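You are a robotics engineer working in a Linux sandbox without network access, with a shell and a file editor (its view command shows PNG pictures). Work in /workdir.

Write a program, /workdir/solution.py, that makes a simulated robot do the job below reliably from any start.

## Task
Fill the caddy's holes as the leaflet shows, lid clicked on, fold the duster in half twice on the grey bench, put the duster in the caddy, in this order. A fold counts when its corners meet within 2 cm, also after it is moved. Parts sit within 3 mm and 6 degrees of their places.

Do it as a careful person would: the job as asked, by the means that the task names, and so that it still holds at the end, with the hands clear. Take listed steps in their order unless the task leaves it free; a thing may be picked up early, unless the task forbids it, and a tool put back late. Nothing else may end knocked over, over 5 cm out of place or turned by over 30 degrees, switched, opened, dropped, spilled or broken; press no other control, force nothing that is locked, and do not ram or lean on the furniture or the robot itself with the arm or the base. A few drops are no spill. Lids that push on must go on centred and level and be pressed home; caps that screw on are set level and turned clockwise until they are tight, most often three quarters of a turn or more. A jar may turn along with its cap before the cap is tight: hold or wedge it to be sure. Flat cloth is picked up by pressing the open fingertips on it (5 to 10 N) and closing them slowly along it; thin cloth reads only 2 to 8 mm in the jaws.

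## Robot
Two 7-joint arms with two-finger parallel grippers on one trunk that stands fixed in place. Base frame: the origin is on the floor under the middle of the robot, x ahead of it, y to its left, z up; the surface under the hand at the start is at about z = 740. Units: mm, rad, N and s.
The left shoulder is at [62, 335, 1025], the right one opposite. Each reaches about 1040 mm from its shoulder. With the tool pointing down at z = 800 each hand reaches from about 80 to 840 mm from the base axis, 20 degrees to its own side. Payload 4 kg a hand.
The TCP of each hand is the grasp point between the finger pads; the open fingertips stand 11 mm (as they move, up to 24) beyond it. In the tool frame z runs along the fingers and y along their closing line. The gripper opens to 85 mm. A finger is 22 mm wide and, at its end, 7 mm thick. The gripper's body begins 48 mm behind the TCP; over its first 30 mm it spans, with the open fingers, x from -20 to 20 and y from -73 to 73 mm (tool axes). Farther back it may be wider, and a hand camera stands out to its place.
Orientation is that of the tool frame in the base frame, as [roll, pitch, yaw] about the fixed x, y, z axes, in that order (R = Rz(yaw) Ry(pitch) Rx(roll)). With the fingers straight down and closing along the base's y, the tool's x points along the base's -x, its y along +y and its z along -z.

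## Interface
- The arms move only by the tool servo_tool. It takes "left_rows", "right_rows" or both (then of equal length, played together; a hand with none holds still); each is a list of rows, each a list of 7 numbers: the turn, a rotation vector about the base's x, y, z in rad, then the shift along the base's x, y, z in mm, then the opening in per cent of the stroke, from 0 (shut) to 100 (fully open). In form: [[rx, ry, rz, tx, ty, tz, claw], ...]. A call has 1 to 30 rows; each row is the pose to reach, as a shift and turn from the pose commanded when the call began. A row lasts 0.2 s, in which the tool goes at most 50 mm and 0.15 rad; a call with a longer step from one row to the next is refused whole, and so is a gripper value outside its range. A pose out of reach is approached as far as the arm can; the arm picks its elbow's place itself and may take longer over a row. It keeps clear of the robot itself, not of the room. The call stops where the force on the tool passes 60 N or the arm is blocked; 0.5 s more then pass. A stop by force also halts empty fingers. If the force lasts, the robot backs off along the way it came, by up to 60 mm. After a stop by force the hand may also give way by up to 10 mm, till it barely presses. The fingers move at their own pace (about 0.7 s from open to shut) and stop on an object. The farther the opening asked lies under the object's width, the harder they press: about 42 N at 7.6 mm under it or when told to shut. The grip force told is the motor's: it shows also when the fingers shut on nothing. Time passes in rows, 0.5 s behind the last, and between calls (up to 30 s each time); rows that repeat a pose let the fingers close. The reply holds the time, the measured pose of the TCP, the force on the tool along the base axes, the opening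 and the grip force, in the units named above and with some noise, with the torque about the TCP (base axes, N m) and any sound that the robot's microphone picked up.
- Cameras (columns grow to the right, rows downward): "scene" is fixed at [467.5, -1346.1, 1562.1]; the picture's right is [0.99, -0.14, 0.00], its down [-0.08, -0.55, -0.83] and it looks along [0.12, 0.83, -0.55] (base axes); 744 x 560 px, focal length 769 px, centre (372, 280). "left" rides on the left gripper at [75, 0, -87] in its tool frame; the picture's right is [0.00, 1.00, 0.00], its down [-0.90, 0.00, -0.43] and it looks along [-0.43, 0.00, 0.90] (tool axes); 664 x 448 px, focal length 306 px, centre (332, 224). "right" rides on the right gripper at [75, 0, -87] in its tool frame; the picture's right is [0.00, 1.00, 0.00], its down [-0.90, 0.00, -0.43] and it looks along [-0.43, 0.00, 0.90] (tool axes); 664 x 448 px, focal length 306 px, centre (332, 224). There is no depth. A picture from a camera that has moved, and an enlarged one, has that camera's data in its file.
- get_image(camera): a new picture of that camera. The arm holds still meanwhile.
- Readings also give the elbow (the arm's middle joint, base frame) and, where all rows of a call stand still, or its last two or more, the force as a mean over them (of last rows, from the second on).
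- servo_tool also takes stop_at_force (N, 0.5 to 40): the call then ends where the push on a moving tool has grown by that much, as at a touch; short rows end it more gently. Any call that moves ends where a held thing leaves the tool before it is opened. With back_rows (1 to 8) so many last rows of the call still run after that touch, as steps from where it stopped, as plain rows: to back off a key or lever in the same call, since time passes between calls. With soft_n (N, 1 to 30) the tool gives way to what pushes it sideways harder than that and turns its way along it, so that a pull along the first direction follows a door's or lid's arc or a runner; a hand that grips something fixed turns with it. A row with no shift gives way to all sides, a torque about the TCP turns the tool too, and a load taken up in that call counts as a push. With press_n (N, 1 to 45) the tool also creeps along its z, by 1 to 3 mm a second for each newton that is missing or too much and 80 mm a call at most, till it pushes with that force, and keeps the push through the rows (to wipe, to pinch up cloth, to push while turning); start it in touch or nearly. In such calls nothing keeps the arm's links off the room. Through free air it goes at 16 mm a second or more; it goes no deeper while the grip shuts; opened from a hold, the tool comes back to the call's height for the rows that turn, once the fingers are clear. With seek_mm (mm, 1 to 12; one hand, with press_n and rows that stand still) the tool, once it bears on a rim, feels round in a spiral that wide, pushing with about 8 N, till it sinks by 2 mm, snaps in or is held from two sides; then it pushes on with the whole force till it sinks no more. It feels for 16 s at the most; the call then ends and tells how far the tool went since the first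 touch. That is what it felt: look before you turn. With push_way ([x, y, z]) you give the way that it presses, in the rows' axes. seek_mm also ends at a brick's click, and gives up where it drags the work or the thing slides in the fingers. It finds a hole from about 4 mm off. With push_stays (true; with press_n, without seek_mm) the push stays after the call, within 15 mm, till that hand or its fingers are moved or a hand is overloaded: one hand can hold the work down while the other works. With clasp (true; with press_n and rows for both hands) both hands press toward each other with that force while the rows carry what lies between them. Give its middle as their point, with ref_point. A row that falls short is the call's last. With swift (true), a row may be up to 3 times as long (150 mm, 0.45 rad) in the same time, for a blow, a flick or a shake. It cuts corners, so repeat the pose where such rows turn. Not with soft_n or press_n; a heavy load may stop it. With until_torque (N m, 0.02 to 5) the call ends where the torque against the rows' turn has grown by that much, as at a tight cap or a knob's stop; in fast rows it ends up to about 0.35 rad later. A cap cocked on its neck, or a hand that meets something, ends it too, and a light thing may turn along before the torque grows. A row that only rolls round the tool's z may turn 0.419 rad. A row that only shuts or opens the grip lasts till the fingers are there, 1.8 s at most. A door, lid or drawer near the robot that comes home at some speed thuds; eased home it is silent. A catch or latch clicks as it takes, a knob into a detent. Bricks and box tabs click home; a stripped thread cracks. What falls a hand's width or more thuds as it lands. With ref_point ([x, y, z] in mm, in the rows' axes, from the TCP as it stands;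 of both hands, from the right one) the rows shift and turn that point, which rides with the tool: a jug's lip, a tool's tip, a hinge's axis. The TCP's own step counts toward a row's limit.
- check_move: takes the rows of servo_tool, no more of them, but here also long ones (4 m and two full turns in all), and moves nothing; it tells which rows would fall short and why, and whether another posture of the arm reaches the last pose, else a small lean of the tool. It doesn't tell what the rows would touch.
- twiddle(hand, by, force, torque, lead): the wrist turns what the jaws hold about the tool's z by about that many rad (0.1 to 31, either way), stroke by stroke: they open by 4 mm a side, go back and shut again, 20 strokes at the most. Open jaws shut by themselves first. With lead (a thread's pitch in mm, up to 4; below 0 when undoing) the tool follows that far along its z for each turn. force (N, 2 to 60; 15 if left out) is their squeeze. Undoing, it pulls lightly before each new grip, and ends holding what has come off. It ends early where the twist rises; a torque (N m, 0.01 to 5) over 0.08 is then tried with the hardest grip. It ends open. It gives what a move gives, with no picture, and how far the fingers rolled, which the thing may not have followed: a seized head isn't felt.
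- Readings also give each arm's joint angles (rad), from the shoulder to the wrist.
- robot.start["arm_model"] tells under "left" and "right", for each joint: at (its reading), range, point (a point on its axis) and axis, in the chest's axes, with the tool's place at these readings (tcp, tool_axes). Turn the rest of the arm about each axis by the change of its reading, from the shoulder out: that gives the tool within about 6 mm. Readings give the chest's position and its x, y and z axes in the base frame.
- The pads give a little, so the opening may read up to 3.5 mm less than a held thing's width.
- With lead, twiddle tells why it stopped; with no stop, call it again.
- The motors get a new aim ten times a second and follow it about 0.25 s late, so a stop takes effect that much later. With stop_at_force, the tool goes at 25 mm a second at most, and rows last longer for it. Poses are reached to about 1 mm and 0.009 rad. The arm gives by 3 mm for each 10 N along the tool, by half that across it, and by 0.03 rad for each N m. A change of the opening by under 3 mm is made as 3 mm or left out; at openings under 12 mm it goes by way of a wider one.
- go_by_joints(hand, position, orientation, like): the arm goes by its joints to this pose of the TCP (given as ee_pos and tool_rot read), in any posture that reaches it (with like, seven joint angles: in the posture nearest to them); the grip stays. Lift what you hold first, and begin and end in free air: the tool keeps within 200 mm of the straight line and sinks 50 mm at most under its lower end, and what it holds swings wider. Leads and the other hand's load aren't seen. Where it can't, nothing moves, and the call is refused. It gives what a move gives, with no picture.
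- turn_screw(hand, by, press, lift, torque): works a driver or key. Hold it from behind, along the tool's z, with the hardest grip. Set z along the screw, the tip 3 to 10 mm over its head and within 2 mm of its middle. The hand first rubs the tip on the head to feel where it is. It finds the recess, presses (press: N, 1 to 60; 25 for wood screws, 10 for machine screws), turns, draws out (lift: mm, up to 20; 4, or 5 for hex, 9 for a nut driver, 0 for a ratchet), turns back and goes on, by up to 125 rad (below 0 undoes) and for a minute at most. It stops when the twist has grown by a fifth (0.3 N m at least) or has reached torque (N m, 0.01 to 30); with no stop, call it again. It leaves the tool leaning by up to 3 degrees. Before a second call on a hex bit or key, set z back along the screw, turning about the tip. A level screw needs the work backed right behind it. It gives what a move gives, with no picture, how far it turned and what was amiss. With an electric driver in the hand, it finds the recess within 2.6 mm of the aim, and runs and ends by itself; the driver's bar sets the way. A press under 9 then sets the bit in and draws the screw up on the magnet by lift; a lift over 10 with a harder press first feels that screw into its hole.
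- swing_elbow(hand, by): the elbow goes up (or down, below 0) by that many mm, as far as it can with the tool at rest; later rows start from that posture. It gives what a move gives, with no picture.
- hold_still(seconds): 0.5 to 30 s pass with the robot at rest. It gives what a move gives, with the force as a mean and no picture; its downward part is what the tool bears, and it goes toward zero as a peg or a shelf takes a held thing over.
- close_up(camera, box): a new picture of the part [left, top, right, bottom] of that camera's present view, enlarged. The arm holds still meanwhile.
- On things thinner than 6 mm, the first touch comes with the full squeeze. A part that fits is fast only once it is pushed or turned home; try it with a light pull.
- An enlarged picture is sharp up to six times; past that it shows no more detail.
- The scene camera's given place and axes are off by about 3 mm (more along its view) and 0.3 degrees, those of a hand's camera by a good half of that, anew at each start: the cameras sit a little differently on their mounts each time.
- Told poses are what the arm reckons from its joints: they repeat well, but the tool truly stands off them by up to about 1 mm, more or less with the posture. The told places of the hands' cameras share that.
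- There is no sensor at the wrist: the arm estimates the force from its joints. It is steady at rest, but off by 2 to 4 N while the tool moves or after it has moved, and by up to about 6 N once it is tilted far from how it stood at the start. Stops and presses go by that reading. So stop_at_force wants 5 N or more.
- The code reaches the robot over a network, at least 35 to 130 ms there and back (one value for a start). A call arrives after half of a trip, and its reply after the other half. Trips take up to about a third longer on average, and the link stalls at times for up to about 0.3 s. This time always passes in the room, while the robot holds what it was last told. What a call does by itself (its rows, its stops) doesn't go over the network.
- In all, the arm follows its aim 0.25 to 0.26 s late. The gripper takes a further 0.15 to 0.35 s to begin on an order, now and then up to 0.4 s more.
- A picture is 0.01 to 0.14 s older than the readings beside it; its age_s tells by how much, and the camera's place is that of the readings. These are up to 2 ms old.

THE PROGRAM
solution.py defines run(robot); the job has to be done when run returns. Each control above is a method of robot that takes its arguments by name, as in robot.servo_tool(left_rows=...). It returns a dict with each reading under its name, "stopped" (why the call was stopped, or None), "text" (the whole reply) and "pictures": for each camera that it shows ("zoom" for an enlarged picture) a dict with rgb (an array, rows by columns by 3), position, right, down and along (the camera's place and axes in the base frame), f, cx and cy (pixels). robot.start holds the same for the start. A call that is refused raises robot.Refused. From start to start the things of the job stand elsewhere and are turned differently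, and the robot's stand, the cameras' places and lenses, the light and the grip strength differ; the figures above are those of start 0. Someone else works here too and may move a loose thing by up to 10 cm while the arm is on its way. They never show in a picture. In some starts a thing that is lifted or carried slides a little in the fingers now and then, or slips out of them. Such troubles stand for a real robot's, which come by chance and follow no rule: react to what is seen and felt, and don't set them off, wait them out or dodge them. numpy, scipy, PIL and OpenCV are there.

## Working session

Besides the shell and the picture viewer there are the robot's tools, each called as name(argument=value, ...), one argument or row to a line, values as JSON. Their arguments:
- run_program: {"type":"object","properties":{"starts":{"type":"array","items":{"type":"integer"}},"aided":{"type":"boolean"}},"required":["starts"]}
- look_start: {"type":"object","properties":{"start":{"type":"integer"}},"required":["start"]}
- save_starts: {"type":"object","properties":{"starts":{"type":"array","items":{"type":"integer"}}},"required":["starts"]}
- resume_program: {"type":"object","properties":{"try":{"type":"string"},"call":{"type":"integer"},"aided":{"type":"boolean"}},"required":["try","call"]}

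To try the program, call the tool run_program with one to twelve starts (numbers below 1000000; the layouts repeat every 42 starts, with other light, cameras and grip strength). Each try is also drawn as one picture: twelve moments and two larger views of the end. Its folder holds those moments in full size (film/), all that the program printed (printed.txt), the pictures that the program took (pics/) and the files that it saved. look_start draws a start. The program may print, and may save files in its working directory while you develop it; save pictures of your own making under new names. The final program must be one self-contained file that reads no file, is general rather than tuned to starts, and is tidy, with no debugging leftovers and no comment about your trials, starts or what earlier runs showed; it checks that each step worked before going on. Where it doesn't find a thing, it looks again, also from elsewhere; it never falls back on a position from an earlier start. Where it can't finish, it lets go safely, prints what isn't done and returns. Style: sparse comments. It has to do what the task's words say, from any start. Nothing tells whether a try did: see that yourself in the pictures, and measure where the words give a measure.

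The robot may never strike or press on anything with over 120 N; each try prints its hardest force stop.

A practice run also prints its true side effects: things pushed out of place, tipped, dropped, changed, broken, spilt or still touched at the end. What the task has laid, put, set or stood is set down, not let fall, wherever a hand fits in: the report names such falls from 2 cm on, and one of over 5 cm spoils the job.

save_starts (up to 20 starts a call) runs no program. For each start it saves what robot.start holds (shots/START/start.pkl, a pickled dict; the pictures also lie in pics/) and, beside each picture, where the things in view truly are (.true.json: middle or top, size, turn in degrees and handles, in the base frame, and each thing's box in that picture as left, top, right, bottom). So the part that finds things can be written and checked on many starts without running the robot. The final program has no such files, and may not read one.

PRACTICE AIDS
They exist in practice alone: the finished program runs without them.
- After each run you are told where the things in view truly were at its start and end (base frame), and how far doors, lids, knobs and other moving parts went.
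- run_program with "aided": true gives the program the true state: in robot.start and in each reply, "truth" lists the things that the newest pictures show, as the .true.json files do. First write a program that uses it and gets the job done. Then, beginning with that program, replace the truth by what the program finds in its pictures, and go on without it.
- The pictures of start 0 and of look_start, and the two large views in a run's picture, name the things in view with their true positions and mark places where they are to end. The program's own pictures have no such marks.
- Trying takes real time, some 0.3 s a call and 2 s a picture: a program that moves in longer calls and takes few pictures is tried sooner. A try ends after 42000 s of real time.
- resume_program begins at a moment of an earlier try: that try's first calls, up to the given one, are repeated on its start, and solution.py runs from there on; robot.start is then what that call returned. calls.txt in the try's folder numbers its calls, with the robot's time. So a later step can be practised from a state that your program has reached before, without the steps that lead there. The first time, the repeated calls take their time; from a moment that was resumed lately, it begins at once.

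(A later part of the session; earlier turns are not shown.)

run_program(
  starts=[43,44,45,47,50,51,53,57,58,61,62,66],
  aided=true,
)

```text
start 43: the program ran to its end; ended at 1807 s after 1038 calls; force stops 0; side effects: none; picture: runs/079_start43/film.png
truly, at the start (base frame, mm): wooden caddy middle [483.0, -292.0, 757.0], turned -150.0 degrees; blue polish can middle [358.0, 429.0, 761.0], turned 18.0 degrees; white lime stick middle [307.0, -53.0, 768.0], turned 26.0 degrees; red rouge bar middle [380.0, 207.0, 771.0], turned 18.0 degrees; dabbing brush middle [380.0, 87.0, 781.0], turned -98.0 degrees; can lid middle [354.0, 290.0, 745.0], turned 33.0 degrees; duster middle [529.0, 172.0, 762.0], its own corners [[542.0, 270.0, 741.0], [531.0, 190.0, 740.0], [505.0, 30.0, 741.0], [576.0, 129.0, 741.0]], 21% lying open; grey bench top [575.0, -130.0, 740.0], turned -90.0 degrees; caddy top [504.0, -328.0, 746.0], turned -150.0 degrees; leaflet middle [790.0, -214.0, 873.0], turned -90.0 degrees
truly, at the end (base frame, mm): wooden caddy middle [483.0, -292.0, 757.0], turned -150.0 degrees; blue polish can middle [489.0, -158.0, 767.0], turned -35.0 degrees; white lime stick middle [433.0, -191.0, 774.0], turned 12.0 degrees; red rouge bar middle [389.0, -216.0, 777.0], turned 31.0 degrees; dabbing brush middle [348.0, -241.0, 787.0], turned -109.0 degrees; can lid middle [489.0, -158.0, 786.0], turned 18.0 degrees; duster middle [384.0, 58.0, 743.0], its own corners [[255.0, 215.0, 745.0], [506.0, 171.0, 741.0], [458.0, -96.0, 748.0], [251.0, -98.0, 741.0]], 77% lying open; grey bench top [575.0, -130.0, 740.0], turned -90.0 degrees; caddy top [504.0, -329.0, 746.0], turned -150.0 degrees
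5 | 0:0.17 0:0.55 0:0.56 0:0.58 0:0.62 0:0.58 the jaws jammed on the duster; trying again
0:0.55 0:0.61 0:0.70 0:0.77 0:0.63 0:0.77 0:0.82 the hands did not reach their places; trying again
0:0.86 the hands did not reach their places; trying again
0:0.87 the hands did not reach their places; trying again
0:0.87 the hands did not reach their places; trying again
0:0.87 the hands did not reach their places; trying again
0:0.87 the hands did not reach their places; trying again
0:0.87 the hands did not reach their places; trying again
0:0.87 the hands did not reach their places; trying again
0:0.87 the hands did not reach their places; trying again
0:0.87 the hands did not reach their places; trying again
0:0.87 the hands did not reach their places; trying again
0:0.87 the hands did not reach their places; trying again
0:0.85 the hands did not reach their places; trying again
0:0.81 the hands did not reach their places; trying again
0:0.80 the hands did not reach their places; trying again
0:0.80 the hands did not reach their places; trying again
0:0.79 the hands did not reach their places; trying again
0:0.78 the hands did not reach their places; trying again
0:0.76 the hands did not reach their places; trying again
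0:0.76 the hands did not reach their places; trying again
0:0.76 the hands did not reach their places; trying again
0:0.76 the hands did not reach their places; trying again
0:0.76 the hands did not reach their places; trying again
0:0.76 the hands did not reach their places; trying again
0:0.76

start 44: the program ran to its end; ended at 1936 s after 987 calls; force stops 0; side effects: none; picture: runs/079_start44/film.png
truly, at the start (base frame, mm): wooden caddy middle [628.0, -341.0, 757.0], turned -178.0 degrees; blue polish can middle [524.0, -48.0, 761.0], turned 97.0 degrees; white lime stick middle [684.0, 277.0, 768.0], turned -94.0 degrees; red rouge bar middle [575.0, 357.0, 771.0], turned -164.0 degrees; dabbing brush middle [646.0, -140.0, 781.0], turned -38.0 degrees; can lid middle [688.0, 94.0, 745.0], turned -174.0 degrees; duster middle [768.0, 284.0, 762.0], its own corners [[802.0, 367.0, 741.0], [785.0, 285.0, 741.0], [783.0, 143.0, 741.0], [695.0, 224.0, 777.0]], 23% lying open; grey bench top [825.0, -30.0, 740.0], turned -90.0 degrees; caddy top [629.0, -383.0, 746.0], turned -178.0 degrees
truly, at the end (base frame, mm): wooden caddy middle [628.0, -343.0, 757.0], turned -178.0 degrees; blue polish can middle [699.0, -227.0, 767.0], turned 112.0 degrees; white lime stick middle [632.0, -230.0, 774.0], turned 23.0 degrees; red rouge bar middle [581.0, -231.0, 777.0], turned -88.0 degrees; dabbing brush middle [534.0, -233.0, 788.0], turned -53.0 degrees; can lid middle [699.0, -227.0, 786.0], turned 143.0 degrees; duster middle [641.0, 7.0, 741.0], its own corners [[712.0, 168.0, 743.0], [732.0, -143.0, 742.0], [502.0, -156.0, 744.0], [488.0, 154.0, 741.0]], 86% lying open; grey bench top [825.0, -30.0, 740.0], turned -90.0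 degrees; caddy top [629.0, -385.0, 746.0], turned -178.0 degrees
the lid was not found
the stick is not where it was; trying again
the bar is not where it was; trying again
the bar is not where it was; trying again
the bar is not where it was; trying again
the bar is not where it was; trying again
the bar is not where it was; trying again
the bar is not where it was; trying again
the bar is not where it was; trying again
the bar is not where it was; trying again
the bar is not where it was; trying again
the bar is not where it was; trying again
the bar is not where it was; trying again
the bar is not where it was; trying again
the bar is not where it was; trying again
the brush is not where it was; trying again
the brush is not where it was; trying again
no hand can take the brush to its place; trying again
the brush is not where it was; trying again
no hand can take the brush to its place; trying again
no hand can take the brush to its place; trying again
no hand can take the brush to its place; trying again
the brush is not where it was; trying again
the brush is not where it was; trying again
no hand can take the brush to its place; trying again
the brush met something on its way down; trying again
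the brush met something on its way down; trying again
the brush met something on its way down; trying again
the brush met something on its way down; trying again
the brush could not be put in its place
1 | 0:0.21 0:0.31 0:0.42 0:0.27 0:0.35 the jaws jammed on the duster; trying again
0:0.32 0:0.63 0:0.82 1:5 2:21 the duster is not in the jaws; trying again
0:0.34 0:0.50 0:0.59 0:0.85 the duster's edge did not come into the jaws; trying again
0:0.84 the duster's edge did not come into the jaws; trying again
0:0.86 the duster's edge did not come into the jaws; trying again
0:0.86

start 45: the program crashed; ended at 2077 s after 1392 calls; force stops 0; side effects: none; picture: runs/079_start45/film.png
truly, at the start (base frame, mm): wooden caddy middle [450.0, -322.0, 757.0], turned -63.0 degrees; blue polish can middle [492.0, 36.0, 761.0], turned -165.0 degrees; white lime stick middle [416.0, 9.0, 768.0], turned -13.0 degrees; red rouge bar middle [379.0, 295.0, 771.0], turned -24.0 degrees; dabbing brush middle [316.0, 66.0, 781.0], turned -57.0 degrees; can lid middle [271.0, 341.0, 745.0], turned -16.0 degrees; duster middle [559.0, 255.0, 759.0], its own corners [[562.0, 352.0, 741.0], [559.0, 275.0, 740.0], [546.0, 114.0, 741.0], [571.0, 152.0, 770.0]], 18% lying open; grey bench top [575.0, -80.0, 740.0], turned -90.0 degrees; caddy top [488.0, -303.0, 746.0], turned -63.0 degrees; leaflet middle [801.0, 1.0, 873.0], turned -90.0 degrees
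truly, at the end (base frame, mm): wooden caddy middle [451.0, -322.0, 757.0], turned -63.0 degrees; blue polish can middle [317.0, -307.0, 767.0], turned 133.0 degrees; white lime stick middle [346.0, -366.0, 774.0], turned -120.0 degrees; red rouge bar middle [370.0, -411.0, 777.0], turned -153.0 degrees; dabbing brush middle [390.0, -453.0, 788.0], turned -179.0 degrees; can lid middle [317.0, -307.0, 786.0], turned 86.0 degrees; duster middle [393.0, 29.0, 742.0], its own corners [[464.0, 188.0, 746.0], [256.0, 174.0, 753.0], [250.0, -135.0, 741.0], [485.0, -118.0, 743.0]], 84% lying open; grey bench top [575.0, -80.0, 740.0], turned -90.0 degrees; caddy top [488.0, -303.0, 746.0], turned -63.0 degrees; leaflet middle [801.0, 1.0, 873.0], turned -90.0 degrees
in
0:0.84 the hands did not reach their places; trying again
0:0.85 the hands did not reach their places; trying again
0:0.84 the hands did not reach their places; trying again
0:0.83 the hands did not reach their places; trying again
0:0.84 the hands did not reach their places; trying again
0:0.84 the hands did not reach their places; trying again
0:0.84 the hands did not reach their places; trying again
0:0.84 the hands did not reach their places; trying again
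0:0.83 the hands did not reach their places; trying again
0:0.83 the hands did not reach their places; trying again
0:0.83 the hands did not reach their places; trying again
0:0.84 the hands did not reach their places; trying again
0:0.84 the hands did not reach their places; trying again
0:0.84 the hands did not reach their places; trying again
0:0.84 the hands did not reach their places; trying again
0:0.83 the hands did not reach their places; trying again
0:0.84 the hands did not reach their places; trying again
0:0.83 the hands did not reach their places; trying again
0:0.84 the hands did not reach their places; trying again
0:0.84 the hands did not reach their places; trying again
0:0.84 the hands did not reach their places; trying again
0:0.84 the hands did not reach their places; trying again
0:0.84 the duster does not stand out over the edge; trying again
0:0.85 the hands did not reach their places; trying again
0:0.84 the hands did not reach their places; trying again
0:0.85 the hands did not reach their places; trying again
0:0.84 the hands did not reach their places; trying again
0:0.84 the hands did not reach their places; trying again
0:0.84 the hands did not reach their places; trying again
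0:0.84 the hands did not reach their places; trying again
0:0.85 the hands did not reach their places; trying again
0:0.83 the hands did not reach their places; trying again
0:0.84 the hands did not reach their places; trying again
0:0.83 the hands did not reach their places; trying again
Traceback (most recent call last):
  File "solution.py", line 14, in run
    try: d.put_away()
         ~~~~~~~~~~^^
  File "/workdir/src/h_duster.py", line 304, in put_away
    raise Failed("the duster could not be folded and put away")
<run_path>.Failed: the duster could not be folded and put away

start 47: the program ran to its end; ended at 1858 s after 964 calls; force stops 0; side effects: none; picture: runs/079_start47/film.png
truly, at the start (base frame, mm): wooden caddy middle [559.0, -523.0, 757.0], turned 161.0 degrees; blue polish can middle [435.0, -126.0, 761.0], turned 12.0 degrees; white lime stick middle [447.0, -248.0, 768.0], turned 166.0 degrees; red rouge bar middle [406.0, 65.0, 771.0], turned 19.0 degrees; dabbing brush middle [371.0, -206.0, 781.0], turned -175.0 degrees; can lid middle [479.0, -22.0, 745.0], turned -36.0 degrees; duster middle [637.0, 156.0, 760.0], its own corners [[661.0, 252.0, 741.0], [633.0, 172.0, 741.0], [598.0, 20.0, 741.0], [677.0, 135.0, 741.0]], 21% lying open; grey bench top [675.0, -180.0, 740.0], turned -90.0 degrees; caddy top [546.0, -562.0, 746.0], turned 161.0 degrees; leaflet middle [917.0, -118.0, 873.0], turned -89.0 degrees
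truly, at the end (base frame, mm): wooden caddy middle [555.0, -525.0, 757.0], turned 162.0 degrees; blue polish can middle [660.0, -441.0, 767.0], turned 8.0 degrees; white lime stick middle [597.0, -421.0, 774.0], turned 129.0 degrees; red rouge bar middle [548.0, -405.0, 777.0], turned -18.0 degrees; dabbing brush middle [504.0, -390.0, 787.0], turned 149.0 degrees; can lid middle [660.0, -441.0, 786.0], turned -85.0 degrees; duster middle [550.0, -27.0, 751.0], its own corners [[564.0, 135.0, 758.0], [540.0, 73.0, 761.0], [628.0, -143.0, 757.0], [602.0, -164.0, 758.0]], 34% lying open; grey bench top [675.0, -180.0, 740.0], turned -90.0 degrees; caddy top [542.0, -565.0, 746.0], turned 162.0 degrees
the lid is not where it was; trying again
the fingers met something at the lid; trying again
no hand can take the lid to its place; trying again
the lid is not where it was; trying again
the lid is not where it was; trying again
no hand can take the lid to its place; trying again
the lid is not where it was; trying again
the lid is not where it was; trying again
the lid is not where it was; trying again
the lid is not where it was; trying again
the lid is not where it was; trying again
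the lid is not where it was; trying again
the lid is not where it was; trying again
the lid is not where it was; trying again
the lid could not be put in its place
the bar is not where it was; trying again
the fingers met something at the bar; trying again
the brush is not where it was; trying again
no hand can take the brush to its place; trying again
the brush is not where it was; trying again
no hand can take the brush to its place; trying again
no hand can take the brush to its place; trying again
the brush is not where it was; trying again
the brush is not where it was; trying again
the brush is not where it was; trying again
no hand can take the brush to its place; trying again
no hand can take the brush to its place; trying again
the brush is not where it was; trying again
the brush is not where it was; trying again
no hand can take the brush to its place; trying again
no hand can take the brush to its place; trying again
the brush could not be put in its place
3 | 0:0.18 0:0.34 0:0.52 0:0.59 0:0.57 0:0.61 0:0.62 0:0.45 0:0.50 0:0.44 0:0.74 1:15 2:26 0:0.34 0:0.27 0:0.32

start 50: the program ran to its end; ended at 1527 s after 775 calls; force stops 0; side effects: none; picture: runs/079_start50/film.png
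truly, at the start (base frame, mm): wooden caddy middle [673.0, -374.0, 757.0], turned -180.0 degrees; blue polish can middle [559.0, 162.0, 761.0], turned -110.0 degrees; white lime stick middle [607.0, -133.0, 768.0], turned -119.0 degrees; red rouge bar middle [453.0, 275.0, 771.0], turned -61.0 degrees; dabbing brush middle [571.0, 250.0, 781.0], turned -39.0 degrees; can lid middle [460.0, 192.0, 745.0], turned 54.0 degrees; duster middle [729.0, 212.0, 756.0], its own corners [[771.0, 301.0, 741.0], [754.0, 225.0, 741.0], [745.0, 74.0, 741.0], [690.0, 184.0, 768.0]], 27% lying open; grey bench top [775.0, -80.0, 740.0], turned -90.0 degrees; caddy top [673.0, -416.0, 746.0], turned -180.0 degrees
truly, at the end (base frame, mm): wooden caddy middle [673.0, -375.0, 757.0], turned -180.0 degrees; blue polish can middle [747.0, -261.0, 767.0], turned -105.0 degrees; white lime stick middle [680.0, -261.0, 774.0], turned -136.0 degrees; red rouge bar middle [629.0, -261.0, 777.0], turned -89.0 degrees; dabbing brush middle [596.0, 275.0, 751.0], turned -45.0 degrees; can lid middle [747.0, -261.0, 786.0], turned 11.0 degrees; duster middle [587.0, -80.0, 756.0], its own corners [[671.0, -177.0, 747.0], [569.0, -136.0, 759.0], [547.0, 97.0, 742.0], [639.0, 8.0, 741.0]], 31% lying open; grey bench top [775.0, -80.0, 740.0], turned -90.0 degrees; caddy top [673.0, -417.0, 746.0], turned -180.0 degrees
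the brush met something on its way down; trying again
no hand can take the brush to its place; trying again
no hand can take the brush to its place; trying again
no hand can take the brush to its place; trying again
no hand can take the brush to its place; trying again
no hand can take the brush to its place; trying again
no hand can take the brush to its place; trying again
no hand can take the brush to its place; trying again
no hand can take the brush to its place; trying again
no hand can take the brush to its place; trying again
no hand can take the brush to its place; trying again
no hand can take the brush to its place; trying again
no hand can take the brush to its place; trying again
no hand can take the brush to its place; trying again
the brush could not be put in its place
the lid was not found
no hand can take the stick to its place; trying again
no hand can take the brush to its place; trying again
the brush is not where it was; trying again
the brush is not where it was; trying again
the brush is not where it was; trying again
no hand can take the brush to its place; trying again
no hand can take the brush to its place; trying again
no hand can take the brush to its place; trying again
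no hand can take the brush to its place; trying again
no hand can take the brush to its place; trying again
the brush is not where it was; trying again
the brush is not where it was; trying again
no hand can take the brush to its place; trying again
the brush is not where it was; trying again
no hand can take the brush to its place; trying again
the brush could not be put in its place
1 | 0:0.24 the jaws jammed on the duster; trying again
0:0.27 0:0.17 0:0.42 0:0.43 0:0.78 1:18 2:27 0:0.33 0:0.19 0:0.23 0:0.25 0:0.20 0:0.26 0:0.20 the jaws jammed on the duster; trying again
0:0.19 0:0.27

start 51: the program crashed; ended at 2492 s after 1707 calls; force stops 0; side effects: none; picture: runs/079_start51/film.png
truly, at the start (base frame, mm): wooden caddy middle [483.0, -251.0, 757.0], turned -87.0 degrees; blue polish can middle [348.0, 57.0, 761.0], turned -163.0 degrees; white lime stick middle [497.0, -37.0, 768.0], turned 73.0 degrees; red rouge bar middle [359.0, 214.0, 771.0], turned 29.0 degrees; dabbing brush middle [322.0, 408.0, 781.0], turned 83.0 degrees; can lid middle [352.0, 298.0, 745.0], turned -135.0 degrees; duster middle [532.0, 301.0, 761.0], its own corners [[612.0, 407.0, 741.0], [559.0, 329.0, 741.0], [394.0, 231.0, 741.0], [544.0, 284.0, 760.0]], 23% lying open; grey bench top [575.0, -30.0, 740.0], turned -90.0 degrees; caddy top [525.0, -249.0, 746.0], turned -87.0 degrees; leaflet middle [817.0, -118.0, 873.0], turned -91.0 degrees
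truly, at the end (base frame, mm): wooden caddy middle [483.0, -252.0, 757.0], turned -87.0 degrees; blue polish can middle [367.0, -185.0, 767.0], turned -159.0 degrees; white lime stick middle [371.0, -250.0, 774.0], turned 171.0 degrees; red rouge bar middle [373.0, -302.0, 777.0], turned 93.0 degrees; dabbing brush middle [376.0, -347.0, 787.0], turned 150.0 degrees; can lid middle [367.0, -185.0, 786.0], turned -101.0 degrees; duster middle [384.0, 32.0, 742.0], its own corners [[476.0, 186.0, 750.0], [243.0, 187.0, 756.0], [235.0, -125.0, 741.0], [452.0, -108.0, 743.0]], 85% lying open; grey bench top [575.0, -30.0, 740.0], turned -90.0 degrees; caddy top [525.0, -250.0, 746.0], turned -87.0 degrees; leaflet middle [817.0, -118.0, 873.0], turned -91.0 degrees
ing again
0:0.86 the hands did not reach their places; trying again
0:0.86 the hands did not reach their places; trying again
0:0.86 the hands did not reach their places; trying again
0:0.86 the hands did not reach their places; trying again
0:0.84 the hands did not reach their places; trying again
0:0.84 the hands did not reach their places; trying again
0:0.85 the hands did not reach their places; trying again
0:0.84 the hands did not reach their places; trying again
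0:0.84 the hands did not reach their places; trying again
0:0.84 the hands did not reach their places; trying again
0:0.84 the hands did not reach their places; trying again
0:0.84 the hands did not reach their places; trying again
0:0.84 the hands did not reach their places; trying again
0:0.83 the hands did not reach their places; trying again
0:0.84 the hands did not reach their places; trying again
0:0.85 the hands did not reach their places; trying again
0:0.84 the hands did not reach their places; trying again
0:0.85 the hands did not reach their places; trying again
0:0.84 the hands did not reach their places; trying again
0:0.84 the hands did not reach their places; trying again
0:0.84 the hands did not reach their places; trying again
0:0.84 the hands did not reach their places; trying again
0:0.84 the hands did not reach their places; trying again
0:0.84 the hands did not reach their places; trying again
0:0.84 the hands did not reach their places; trying again
0:0.85 the hands did not reach their places; trying again
0:0.84 the hands did not reach their places; trying again
0:0.85 the hands did not reach their places; trying again
0:0.84 the hands did not reach their places; trying again
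0:0.84 the hands did not reach their places; trying again
0:0.84 the hands did not reach their places; trying again
0:0.84 the hands did not reach their places; trying again
0:0.84 the hands did not reach their places; trying again
0:0.83 the hands did not reach their places; trying again
Traceback (most recent call last):
  File "solution.py", line 14, in run
    try: d.put_away()
         ~~~~~~~~~~^^
  File "/workdir/src/h_duster.py", line 304, in put_away
    raise Failed("the duster could not be folded and put away")
<run_path>.Failed: the duster could not be folded and put away

start 53: the program ran to its end; ended at 1088 s after 508 calls; force stops 0; side effects: none; picture: runs/079_start53/film.png
truly, at the start (base frame, mm): wooden caddy middle [623.0, -336.0, 757.0], turned -152.0 degrees; blue polish can middle [489.0, 292.0, 761.0], turned -112.0 degrees; white lime stick middle [608.0, 70.0, 768.0], turned -74.0 degrees; red rouge bar middle [627.0, 180.0, 771.0], turned 127.0 degrees; dabbing brush middle [608.0, -61.0, 781.0], turned 82.0 degrees; can lid middle [528.0, 115.0, 745.0], turned 37.0 degrees; duster middle [718.0, 151.0, 758.0], its own corners [[773.0, 247.0, 741.0], [733.0, 174.0, 740.0], [662.0, 22.0, 741.0], [628.0, 80.0, 741.0]], 25% lying open; grey bench top [775.0, -130.0, 740.0], turned -90.0 degrees; caddy top [643.0, -373.0, 746.0], turned -152.0 degrees
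truly, at the end (base frame, mm): wooden caddy middle [624.0, -338.0, 757.0], turned -152.0 degrees; blue polish can middle [637.0, -204.0, 767.0], turned -113.0 degrees; white lime stick middle [579.0, -235.0, 774.0], turned -77.0 degrees; red rouge bar middle [534.0, -258.0, 777.0], turned 118.0 degrees; dabbing brush middle [491.0, -280.0, 787.0], turned 78.0 degrees; can lid middle [637.0, -204.0, 786.0], turned 34.0 degrees; duster middle [647.0, -362.0, 748.0], its own corners [[670.0, -271.0, 754.0], [676.0, -267.0, 747.0], [676.0, -269.0, 748.0], [680.0, -269.0, 749.0]], 27% lying open; grey bench top [775.0, -130.0, 740.0], turned -90.0 degrees; caddy top [644.0, -375.0, 746.0], turned -152.0 degrees; leaflet middle [933.0, -19.0, 873.0], turned -89.0 degrees
the can is not where it was; trying again
5 | 0:0.22 0:0.46 0:0.50 0:0.37 0:0.26 0:0.25 0:0.38 0:0.33 0:0.30 0:0.25 0:0.26 0:0.24 0:0.31 0:0.22 0:0.38 0:0.79 1:9 2:7 3:11

start 57: the program ran to its end; ended at 1509 s after 761 calls; force stops 0; side effects: none; picture: runs/079_start57/film.png
truly, at the start (base frame, mm): wooden caddy middle [711.0, -285.0, 757.0], turned 107.0 degrees; blue polish can middle [606.0, 177.0, 761.0], turned -13.0 degrees; white lime stick middle [623.0, 297.0, 768.0], turned 151.0 degrees; red rouge bar middle [525.0, 37.0, 771.0], turned 115.0 degrees; dabbing brush middle [618.0, 101.0, 781.0], turned -45.0 degrees; can lid middle [792.0, -13.0, 745.0], turned 76.0 degrees; duster middle [773.0, 145.0, 757.0], its own corners [[785.0, 247.0, 741.0], [784.0, 153.0, 741.0], [763.0, 9.0, 741.0], [742.0, 53.0, 749.0]], 20% lying open; grey bench top [825.0, -130.0, 740.0], turned -90.0 degrees; caddy top [671.0, -297.0, 746.0], turned 107.0 degrees
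truly, at the end (base frame, mm): wooden caddy middle [682.0, -260.0, 757.0], turned 117.0 degrees; blue polish can middle [819.0, -273.0, 778.0], turned -73.0 degrees; white lime stick middle [787.0, -215.0, 774.0], turned 85.0 degrees; red rouge bar middle [762.0, -170.0, 777.0], turned 117.0 degrees; dabbing brush middle [741.0, -128.0, 787.0], turned -109.0 degrees; can lid middle [832.0, -275.0, 792.0], turned -9.0 degrees; duster middle [722.0, 105.0, 749.0], its own corners [[722.0, 183.0, 742.0], [643.0, 174.0, 741.0], [739.0, -59.0, 791.0], [572.0, 106.0, 752.0]], 42% lying open; grey bench top [825.0, -130.0, 740.0], turned -90.0 degrees; caddy top [645.0, -279.0, 746.0], turned 117.0 degrees
the bar did not go into its hole; trying again
no hand can take the lid to its place; trying again
the lid was not found
the stick is not where it was; trying again
no hand can take the stick to its place; trying again
the stick is not where it was; trying again
no hand can take the stick to its place; trying again
no hand can take the stick to its place; trying again
no hand can take the stick to its place; trying again
the stick is not where it was; trying again
the fingers met something at the stick; trying again
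no hand can take the stick to its place; trying again
the stick is not where it was; trying again
the stick is not where it was; trying again
no hand can take the stick to its place; trying again
the stick is not where it was; trying again
no hand can take the stick to its place; trying again
the stick could not be put in its place
the brush is not where it was; trying again
no hand can take the brush to its place; trying again
no hand can take the brush to its place; trying again
no hand can take the brush to its place; trying again
the brush is not where it was; trying again
no hand can take the brush to its place; trying again
no hand can take the brush to its place; trying again
the brush was not found
1 | 0:0.17 0:0.22 0:0.30 0:0.29 0:0.41 0:0.30 0:0.25 0:0.39 0:0.39 0:0.46 0:0.36 0:0.25 0:0.35 0:0.42 0:0.41

start 58: the program ran to its end; ended at 2194 s after 1242 calls; force stops 0; side effects: none; picture: runs/079_start58/film.png
truly, at the start (base frame, mm): wooden caddy middle [566.0, -431.0, 757.0], turned 87.0 degrees; blue polish can middle [686.0, -219.0, 761.0], turned -88.0 degrees; white lime stick middle [539.0, -215.0, 768.0], turned -133.0 degrees; red rouge bar middle [455.0, 84.0, 771.0], turned -31.0 degrees; dabbing brush middle [474.0, -45.0, 781.0], turned -177.0 degrees; can lid middle [477.0, 266.0, 745.0], turned 28.0 degrees; duster middle [556.0, 157.0, 759.0], its own corners [[597.0, 254.0, 749.0], [560.0, 171.0, 741.0], [486.0, 25.0, 741.0], [577.0, 106.0, 742.0]], 22% lying open; grey bench top [675.0, -130.0, 740.0], turned -90.0 degrees; caddy top [524.0, -429.0, 746.0], turned 87.0 degrees; leaflet middle [861.0, -63.0, 873.0], turned -89.0 degrees
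truly, at the end (base frame, mm): wooden caddy middle [567.0, -431.0, 757.0], turned 87.0 degrees; blue polish can middle [677.0, -511.0, 767.0], turned -106.0 degrees; white lime stick middle [682.0, -425.0, 790.0], turned 121.0 degrees; red rouge bar middle [683.0, -395.0, 777.0], turned -93.0 degrees; dabbing brush middle [684.0, -347.0, 787.0], turned -119.0 degrees; can lid middle [677.0, -511.0, 786.0], turned -98.0 degrees; duster middle [492.0, 75.0, 754.0], its own corners [[568.0, 38.0, 741.0], [533.0, 42.0, 740.0], [590.0, 129.0, 741.0], [549.0, 69.0, 746.0]], 26% lying open; grey bench top [675.0, -130.0, 740.0], turned -90.0 degrees; caddy top [525.0, -429.0, 746.0], turned 87.0 degrees
the load left the fingers; trying again
the lid was not found
the stick met something on its way down; trying again
the stick met something on its way down; trying again
the stick met something on its way down; trying again
the stick met something on its way down; trying again
the stick met something on its way down; trying again
the stick met something on its way down; trying again
the stick met something on its way down; trying again
the stick met something on its way down; trying again
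the stick met something on its way down; trying again
the load left the fingers; trying again
the fingers met something at the stick; trying again
the fingers met something at the stick; trying again
the fingers met something at the stick; trying again
the fingers met something at the stick; trying again
the stick could not be put in its place
the bar is not where it was; trying again
the bar is not where it was; trying again
the bar is not where it was; trying again
the bar is not where it was; trying again
the bar is not where it was; trying again
the bar is not where it was; trying again
the bar is not where it was; trying again
the bar is not where it was; trying again
the bar is not where it was; trying again
the bar is not where it was; trying again
the bar is not where it was; trying again
the bar is not where it was; trying again
the bar is not where it was; trying again
the bar is not where it was; trying again
the bar could not be put in its place
the brush is not where it was; trying again
no hand can take the brush to its place; trying again
the brush is not where it was; trying again
no hand can take the brush to its place; trying again
the brush is not where it was; trying again
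the brush is not where it was; trying again
the brush is not where it was; trying again
the brush is not where it was; trying again
the brush is not where it was; trying again
no hand can take the brush to its place; trying again
the brush is not where it was; trying again
the brush is not where it was; trying again
the brush is not where it was; trying again
the brush is not where it was; trying again
the brush could not be put in its place
1 | 0:0.20 0:0.46 0:0.58 0:0.63 the duster is not in the jaws; trying again
0:0.58 0:0.52 0:0.61 0:0.62 0:0.62 0:0.60 0:0.61 0:0.61 0:0.68 1:5 2:10 3:20 0:0.24

start 61: the program crashed; ended at 96 s after 47 calls; force stops 0; side effects: none; picture: runs/079_start61/film.png
truly, at the start (base frame, mm): wooden caddy middle [520.0, -506.0, 757.0], turned 44.0 degrees; blue polish can middle [433.0, 112.0, 761.0], turned -113.0 degrees; white lime stick middle [423.0, -211.0, 768.0], turned 57.0 degrees; red rouge bar middle [438.0, 229.0, 771.0], turned 49.0 degrees; dabbing brush middle [331.0, -218.0, 781.0], turned 93.0 degrees; can lid middle [344.0, 232.0, 745.0], turned -100.0 degrees; duster middle [497.0, 106.0, 761.0], its own corners [[547.0, 193.0, 741.0], [528.0, 104.0, 741.0], [519.0, -41.0, 741.0], [477.0, 34.0, 764.0]], 26% lying open; grey bench top [625.0, -130.0, 740.0], turned -90.0 degrees; caddy top [491.0, -476.0, 746.0], turned 44.0 degrees
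truly, at the end (base frame, mm): wooden caddy middle [520.0, -506.0, 757.0], turned 44.0 degrees; blue polish can middle [546.0, -639.0, 767.0], turned -129.0 degrees; white lime stick middle [423.0, -211.0, 768.0], turned 57.0 degrees; red rouge bar middle [438.0, 229.0, 771.0], turned 49.0 degrees; dabbing brush middle [331.0, -218.0, 781.0], turned 93.0 degrees; can lid middle [494.0, -473.0, 751.0], turned -138.0 degrees; duster middle [497.0, 103.0, 760.0], its own corners [[547.0, 193.0, 741.0], [528.0, 104.0, 741.0], [521.0, -44.0, 741.0], [480.0, 23.0, 764.0]], 26% lying open; caddy top [491.0, -476.0, 746.0], turned 44.0 degrees
.py", line 9, in run
    f=Filler(place); f.fill(); print(len(f.fitted),end=' | ')
                     ~~~~~~^^
  File "/workdir/src/d_parts.py", line 416, in fill
    self.fit(name)
    ~~~~~~~~^^^^^^
  File "/workdir/src/d_parts.py", line 397, in fit
    if self.advance(name):
       ~~~~~~~~~~~~^^^^^^
  File "/workdir/src/d_parts.py", line 359, in advance
    self.pick(hand, name, pick)
    ~~~~~~~~~^^^^^^^^^^^^^^^^^^
  File "/workdir/src/d_parts.py", line 142, in pick
    if not self.sight(hand, name):
           ~~~~~~~~~~^^^^^^^^^^^^
  File "/workdir/src/d_parts.py", line 125, in sight
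    row, score = search(SHAPES[name].above(16 if origin[2] == CADDY_FLOOR else -1), [view], poses, known + rows, (1, 1, spin), 1.5, 0.4, 2)
                 ~~~~~~^^^^^^^^^^^^^^^^^^^^^^^^^^^^^^^^^^^^^^^^^^^^^^^^^^^^^^^^^^^^^^^^^^^^^^^^^^^^^^^^^^^^^^^^^^^^^^^^^^^^^^^^^^^^^^^^^^^^
  File "/workdir/src/b_vision.py", line 271, in search
    scores = in_chunks(lambda *pose: shape.score(views, *pose, coarse), rows)
  File "/workdir/src/b_vision.py", line 265, in in_chunks
    return np.concatenate([function(*poses(c)) for c in np.array_split(some, len(some) // 4000 + 1)])
                           ~~~~~~~~^^^^^^^^^^^
  File "/workdir/src/b_vision.py", line 271, in <lambda>
    scores = in_chunks(lambda *pose: shape.score(views, *pose, coarse), rows)
                                     ~~~~~~~~~~~^^^^^^^^^^^^^^^^^^^^^^
  File "/workdir/src/b_vision.py", line 230, in score
    return self.edge_score(views, origins, axes, blur, every) * (0.2 + 0.8 * self.tone_score(views, origins, axes))
           ~~~~~~~~~~~~~~~^^^^^^^^^^^^^^^^^^^^^^^^^^^^^^^^^^^
  File "/workdir/src/b_vision.py", line 226, in edge_score
    votes, weight = np.sum([self.edge_votes(view, origins, axes, blur, every) for view in views], 0)
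                            ~~~~~~~~~~~~~~~^^^^^^^^^^^^^^^^^^^^^^^^^^^^^^^^^^
  File "/workdir/src/b_vision.py", line 206, in edge_votes
    xx, xy, yy = np.moveaxis(sample(view.tensor(blur * view.scale(origins.mean(0))), pixels), -1, 0)
                             ~~~~~~^^^^^^^^^^^^^^^^^^^^^^^^^^^^^^^^^^^^^^^^^^^^^^^^^^^^^^^^^
  File "/workdir/src/b_vision.py", line 104, in sample
    values = cv2.remap(image, padded, None, cv2.INTER_LINEAR).reshape(-1, *image.shape[2:])
             ~~~~~~~~~^^^^^^^^^^^^^^^^^^^^^^^^^^^^^^^^^^^^^^^
cv2.error: OpenCV(4.12.0) /io/opencv/modules/imgproc/src/imgwarp.cpp:1703: error: (-215:Assertion failed) !_map1.empty() in function 'remap'

start 62: the program ran to its end; ended at 1039 s after 499 calls; force stops 0; side effects: none; picture: runs/079_start62/film.png
truly, at the start (base frame, mm): wooden caddy middle [638.0, -248.0, 757.0], turned -13.0 degrees; blue polish can middle [571.0, 301.0, 761.0], turned 152.0 degrees; white lime stick middle [444.0, -249.0, 768.0], turned -126.0 degrees; red rouge bar middle [466.0, -28.0, 771.0], turned 93.0 degrees; dabbing brush middle [399.0, 73.0, 781.0], turned 84.0 degrees; can lid middle [470.0, 69.0, 745.0], turned 23.0 degrees; duster middle [672.0, 145.0, 761.0], its own corners [[709.0, 241.0, 741.0], [679.0, 152.0, 741.0], [629.0, -1.0, 741.0], [728.0, 90.0, 741.0]], 22% lying open; grey bench top [725.0, -130.0, 740.0], turned -90.0 degrees; caddy top [648.0, -207.0, 746.0], turned -13.0 degrees
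truly, at the end (base frame, mm): wooden caddy middle [638.0, -247.0, 757.0], turned -13.0 degrees; blue polish can middle [540.0, -340.0, 767.0], turned 111.0 degrees; white lime stick middle [604.0, -355.0, 774.0], turned -160.0 degrees; red rouge bar middle [653.0, -366.0, 777.0], turned 76.0 degrees; dabbing brush middle [699.0, -378.0, 787.0], turned 28.0 degrees; can lid middle [504.0, -278.0, 764.0], turned -19.0 degrees; duster middle [704.0, 131.0, 755.0], its own corners [[683.0, 288.0, 755.0], [641.0, 238.0, 741.0], [659.0, -12.0, 741.0], [679.0, 21.0, 741.0]], 30% lying open; grey bench top [725.0, -130.0, 740.0], turned -90.0 degrees; caddy top [648.0, -206.0, 746.0], turned -13.0 degrees; leaflet middle [921.0, -70.0, 873.0], turned -92.0 degrees
the load left the fingers; trying again
the lid was not found
the lid was not found
3 | 0:0.19 0:0.40 0:0.44 0:0.26 the jaws jammed on the duster; trying again
0:0.25 0:0.20 0:0.19 0:0.22 0:0.30 0:0.42 0:0.76 1:21 0:0.43 the jaws jammed on the duster; trying again
0:0.42 0:0.21 0:0.22 0:0.20 the jaws jammed on the duster; trying again
0:0.18 0:0.28

start 66: the program ran to its end; ended at 1058 s after 501 calls; force stops 0; side effects: none; picture: runs/079_start66/film.png
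truly, at the start (base frame, mm): wooden caddy middle [606.0, -165.0, 757.0], turned 7.0 degrees; blue polish can middle [503.0, 173.0, 761.0], turned -154.0 degrees; white lime stick middle [637.0, 44.0, 768.0], turned -60.0 degrees; red rouge bar middle [403.0, 431.0, 771.0], turned 58.0 degrees; dabbing brush middle [473.0, 107.0, 781.0], turned -86.0 degrees; can lid middle [541.0, 413.0, 745.0], turned 152.0 degrees; duster middle [673.0, 290.0, 757.0], its own corners [[674.0, 405.0, 741.0], [678.0, 315.0, 741.0], [660.0, 153.0, 741.0], [730.0, 259.0, 768.0]], 23% lying open; grey bench top [725.0, 20.0, 740.0], turned -90.0 degrees; caddy top [601.0, -123.0, 746.0], turned 7.0 degrees
truly, at the end (base frame, mm): wooden caddy middle [606.0, -165.0, 757.0], turned 7.0 degrees; blue polish can middle [546.0, -285.0, 767.0], turned 122.0 degrees; white lime stick middle [612.0, -278.0, 774.0], turned -84.0 degrees; red rouge bar middle [662.0, -272.0, 777.0], turned -83.0 degrees; dabbing brush middle [709.0, -267.0, 788.0], turned -128.0 degrees; can lid middle [546.0, -285.0, 786.0], turned 156.0 degrees; duster middle [707.0, 252.0, 755.0], its own corners [[659.0, 363.0, 741.0], [677.0, 379.0, 765.0], [704.0, 108.0, 742.0], [677.0, 118.0, 742.0]], 23% lying open; grey bench top [725.0, 20.0, 740.0], turned -90.0 degrees; caddy top [601.0, -123.0, 746.0], turned 7.0 degrees; leaflet middle [889.0, 56.0, 873.0], turned -90.0 degrees
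the load left the fingers; trying again
the load left the fingers; trying again
the load left the fingers; trying again
5 | 0:0.20 0:0.39 0:0.38 0:0.52 0:0.84 1:47 0:0.48 0:0.38 0:0.24 0:0.21 0:0.39 0:0.30 0:0.26 0:0.38 0:0.20 0:0.20 0:0.25 0:0.21
```

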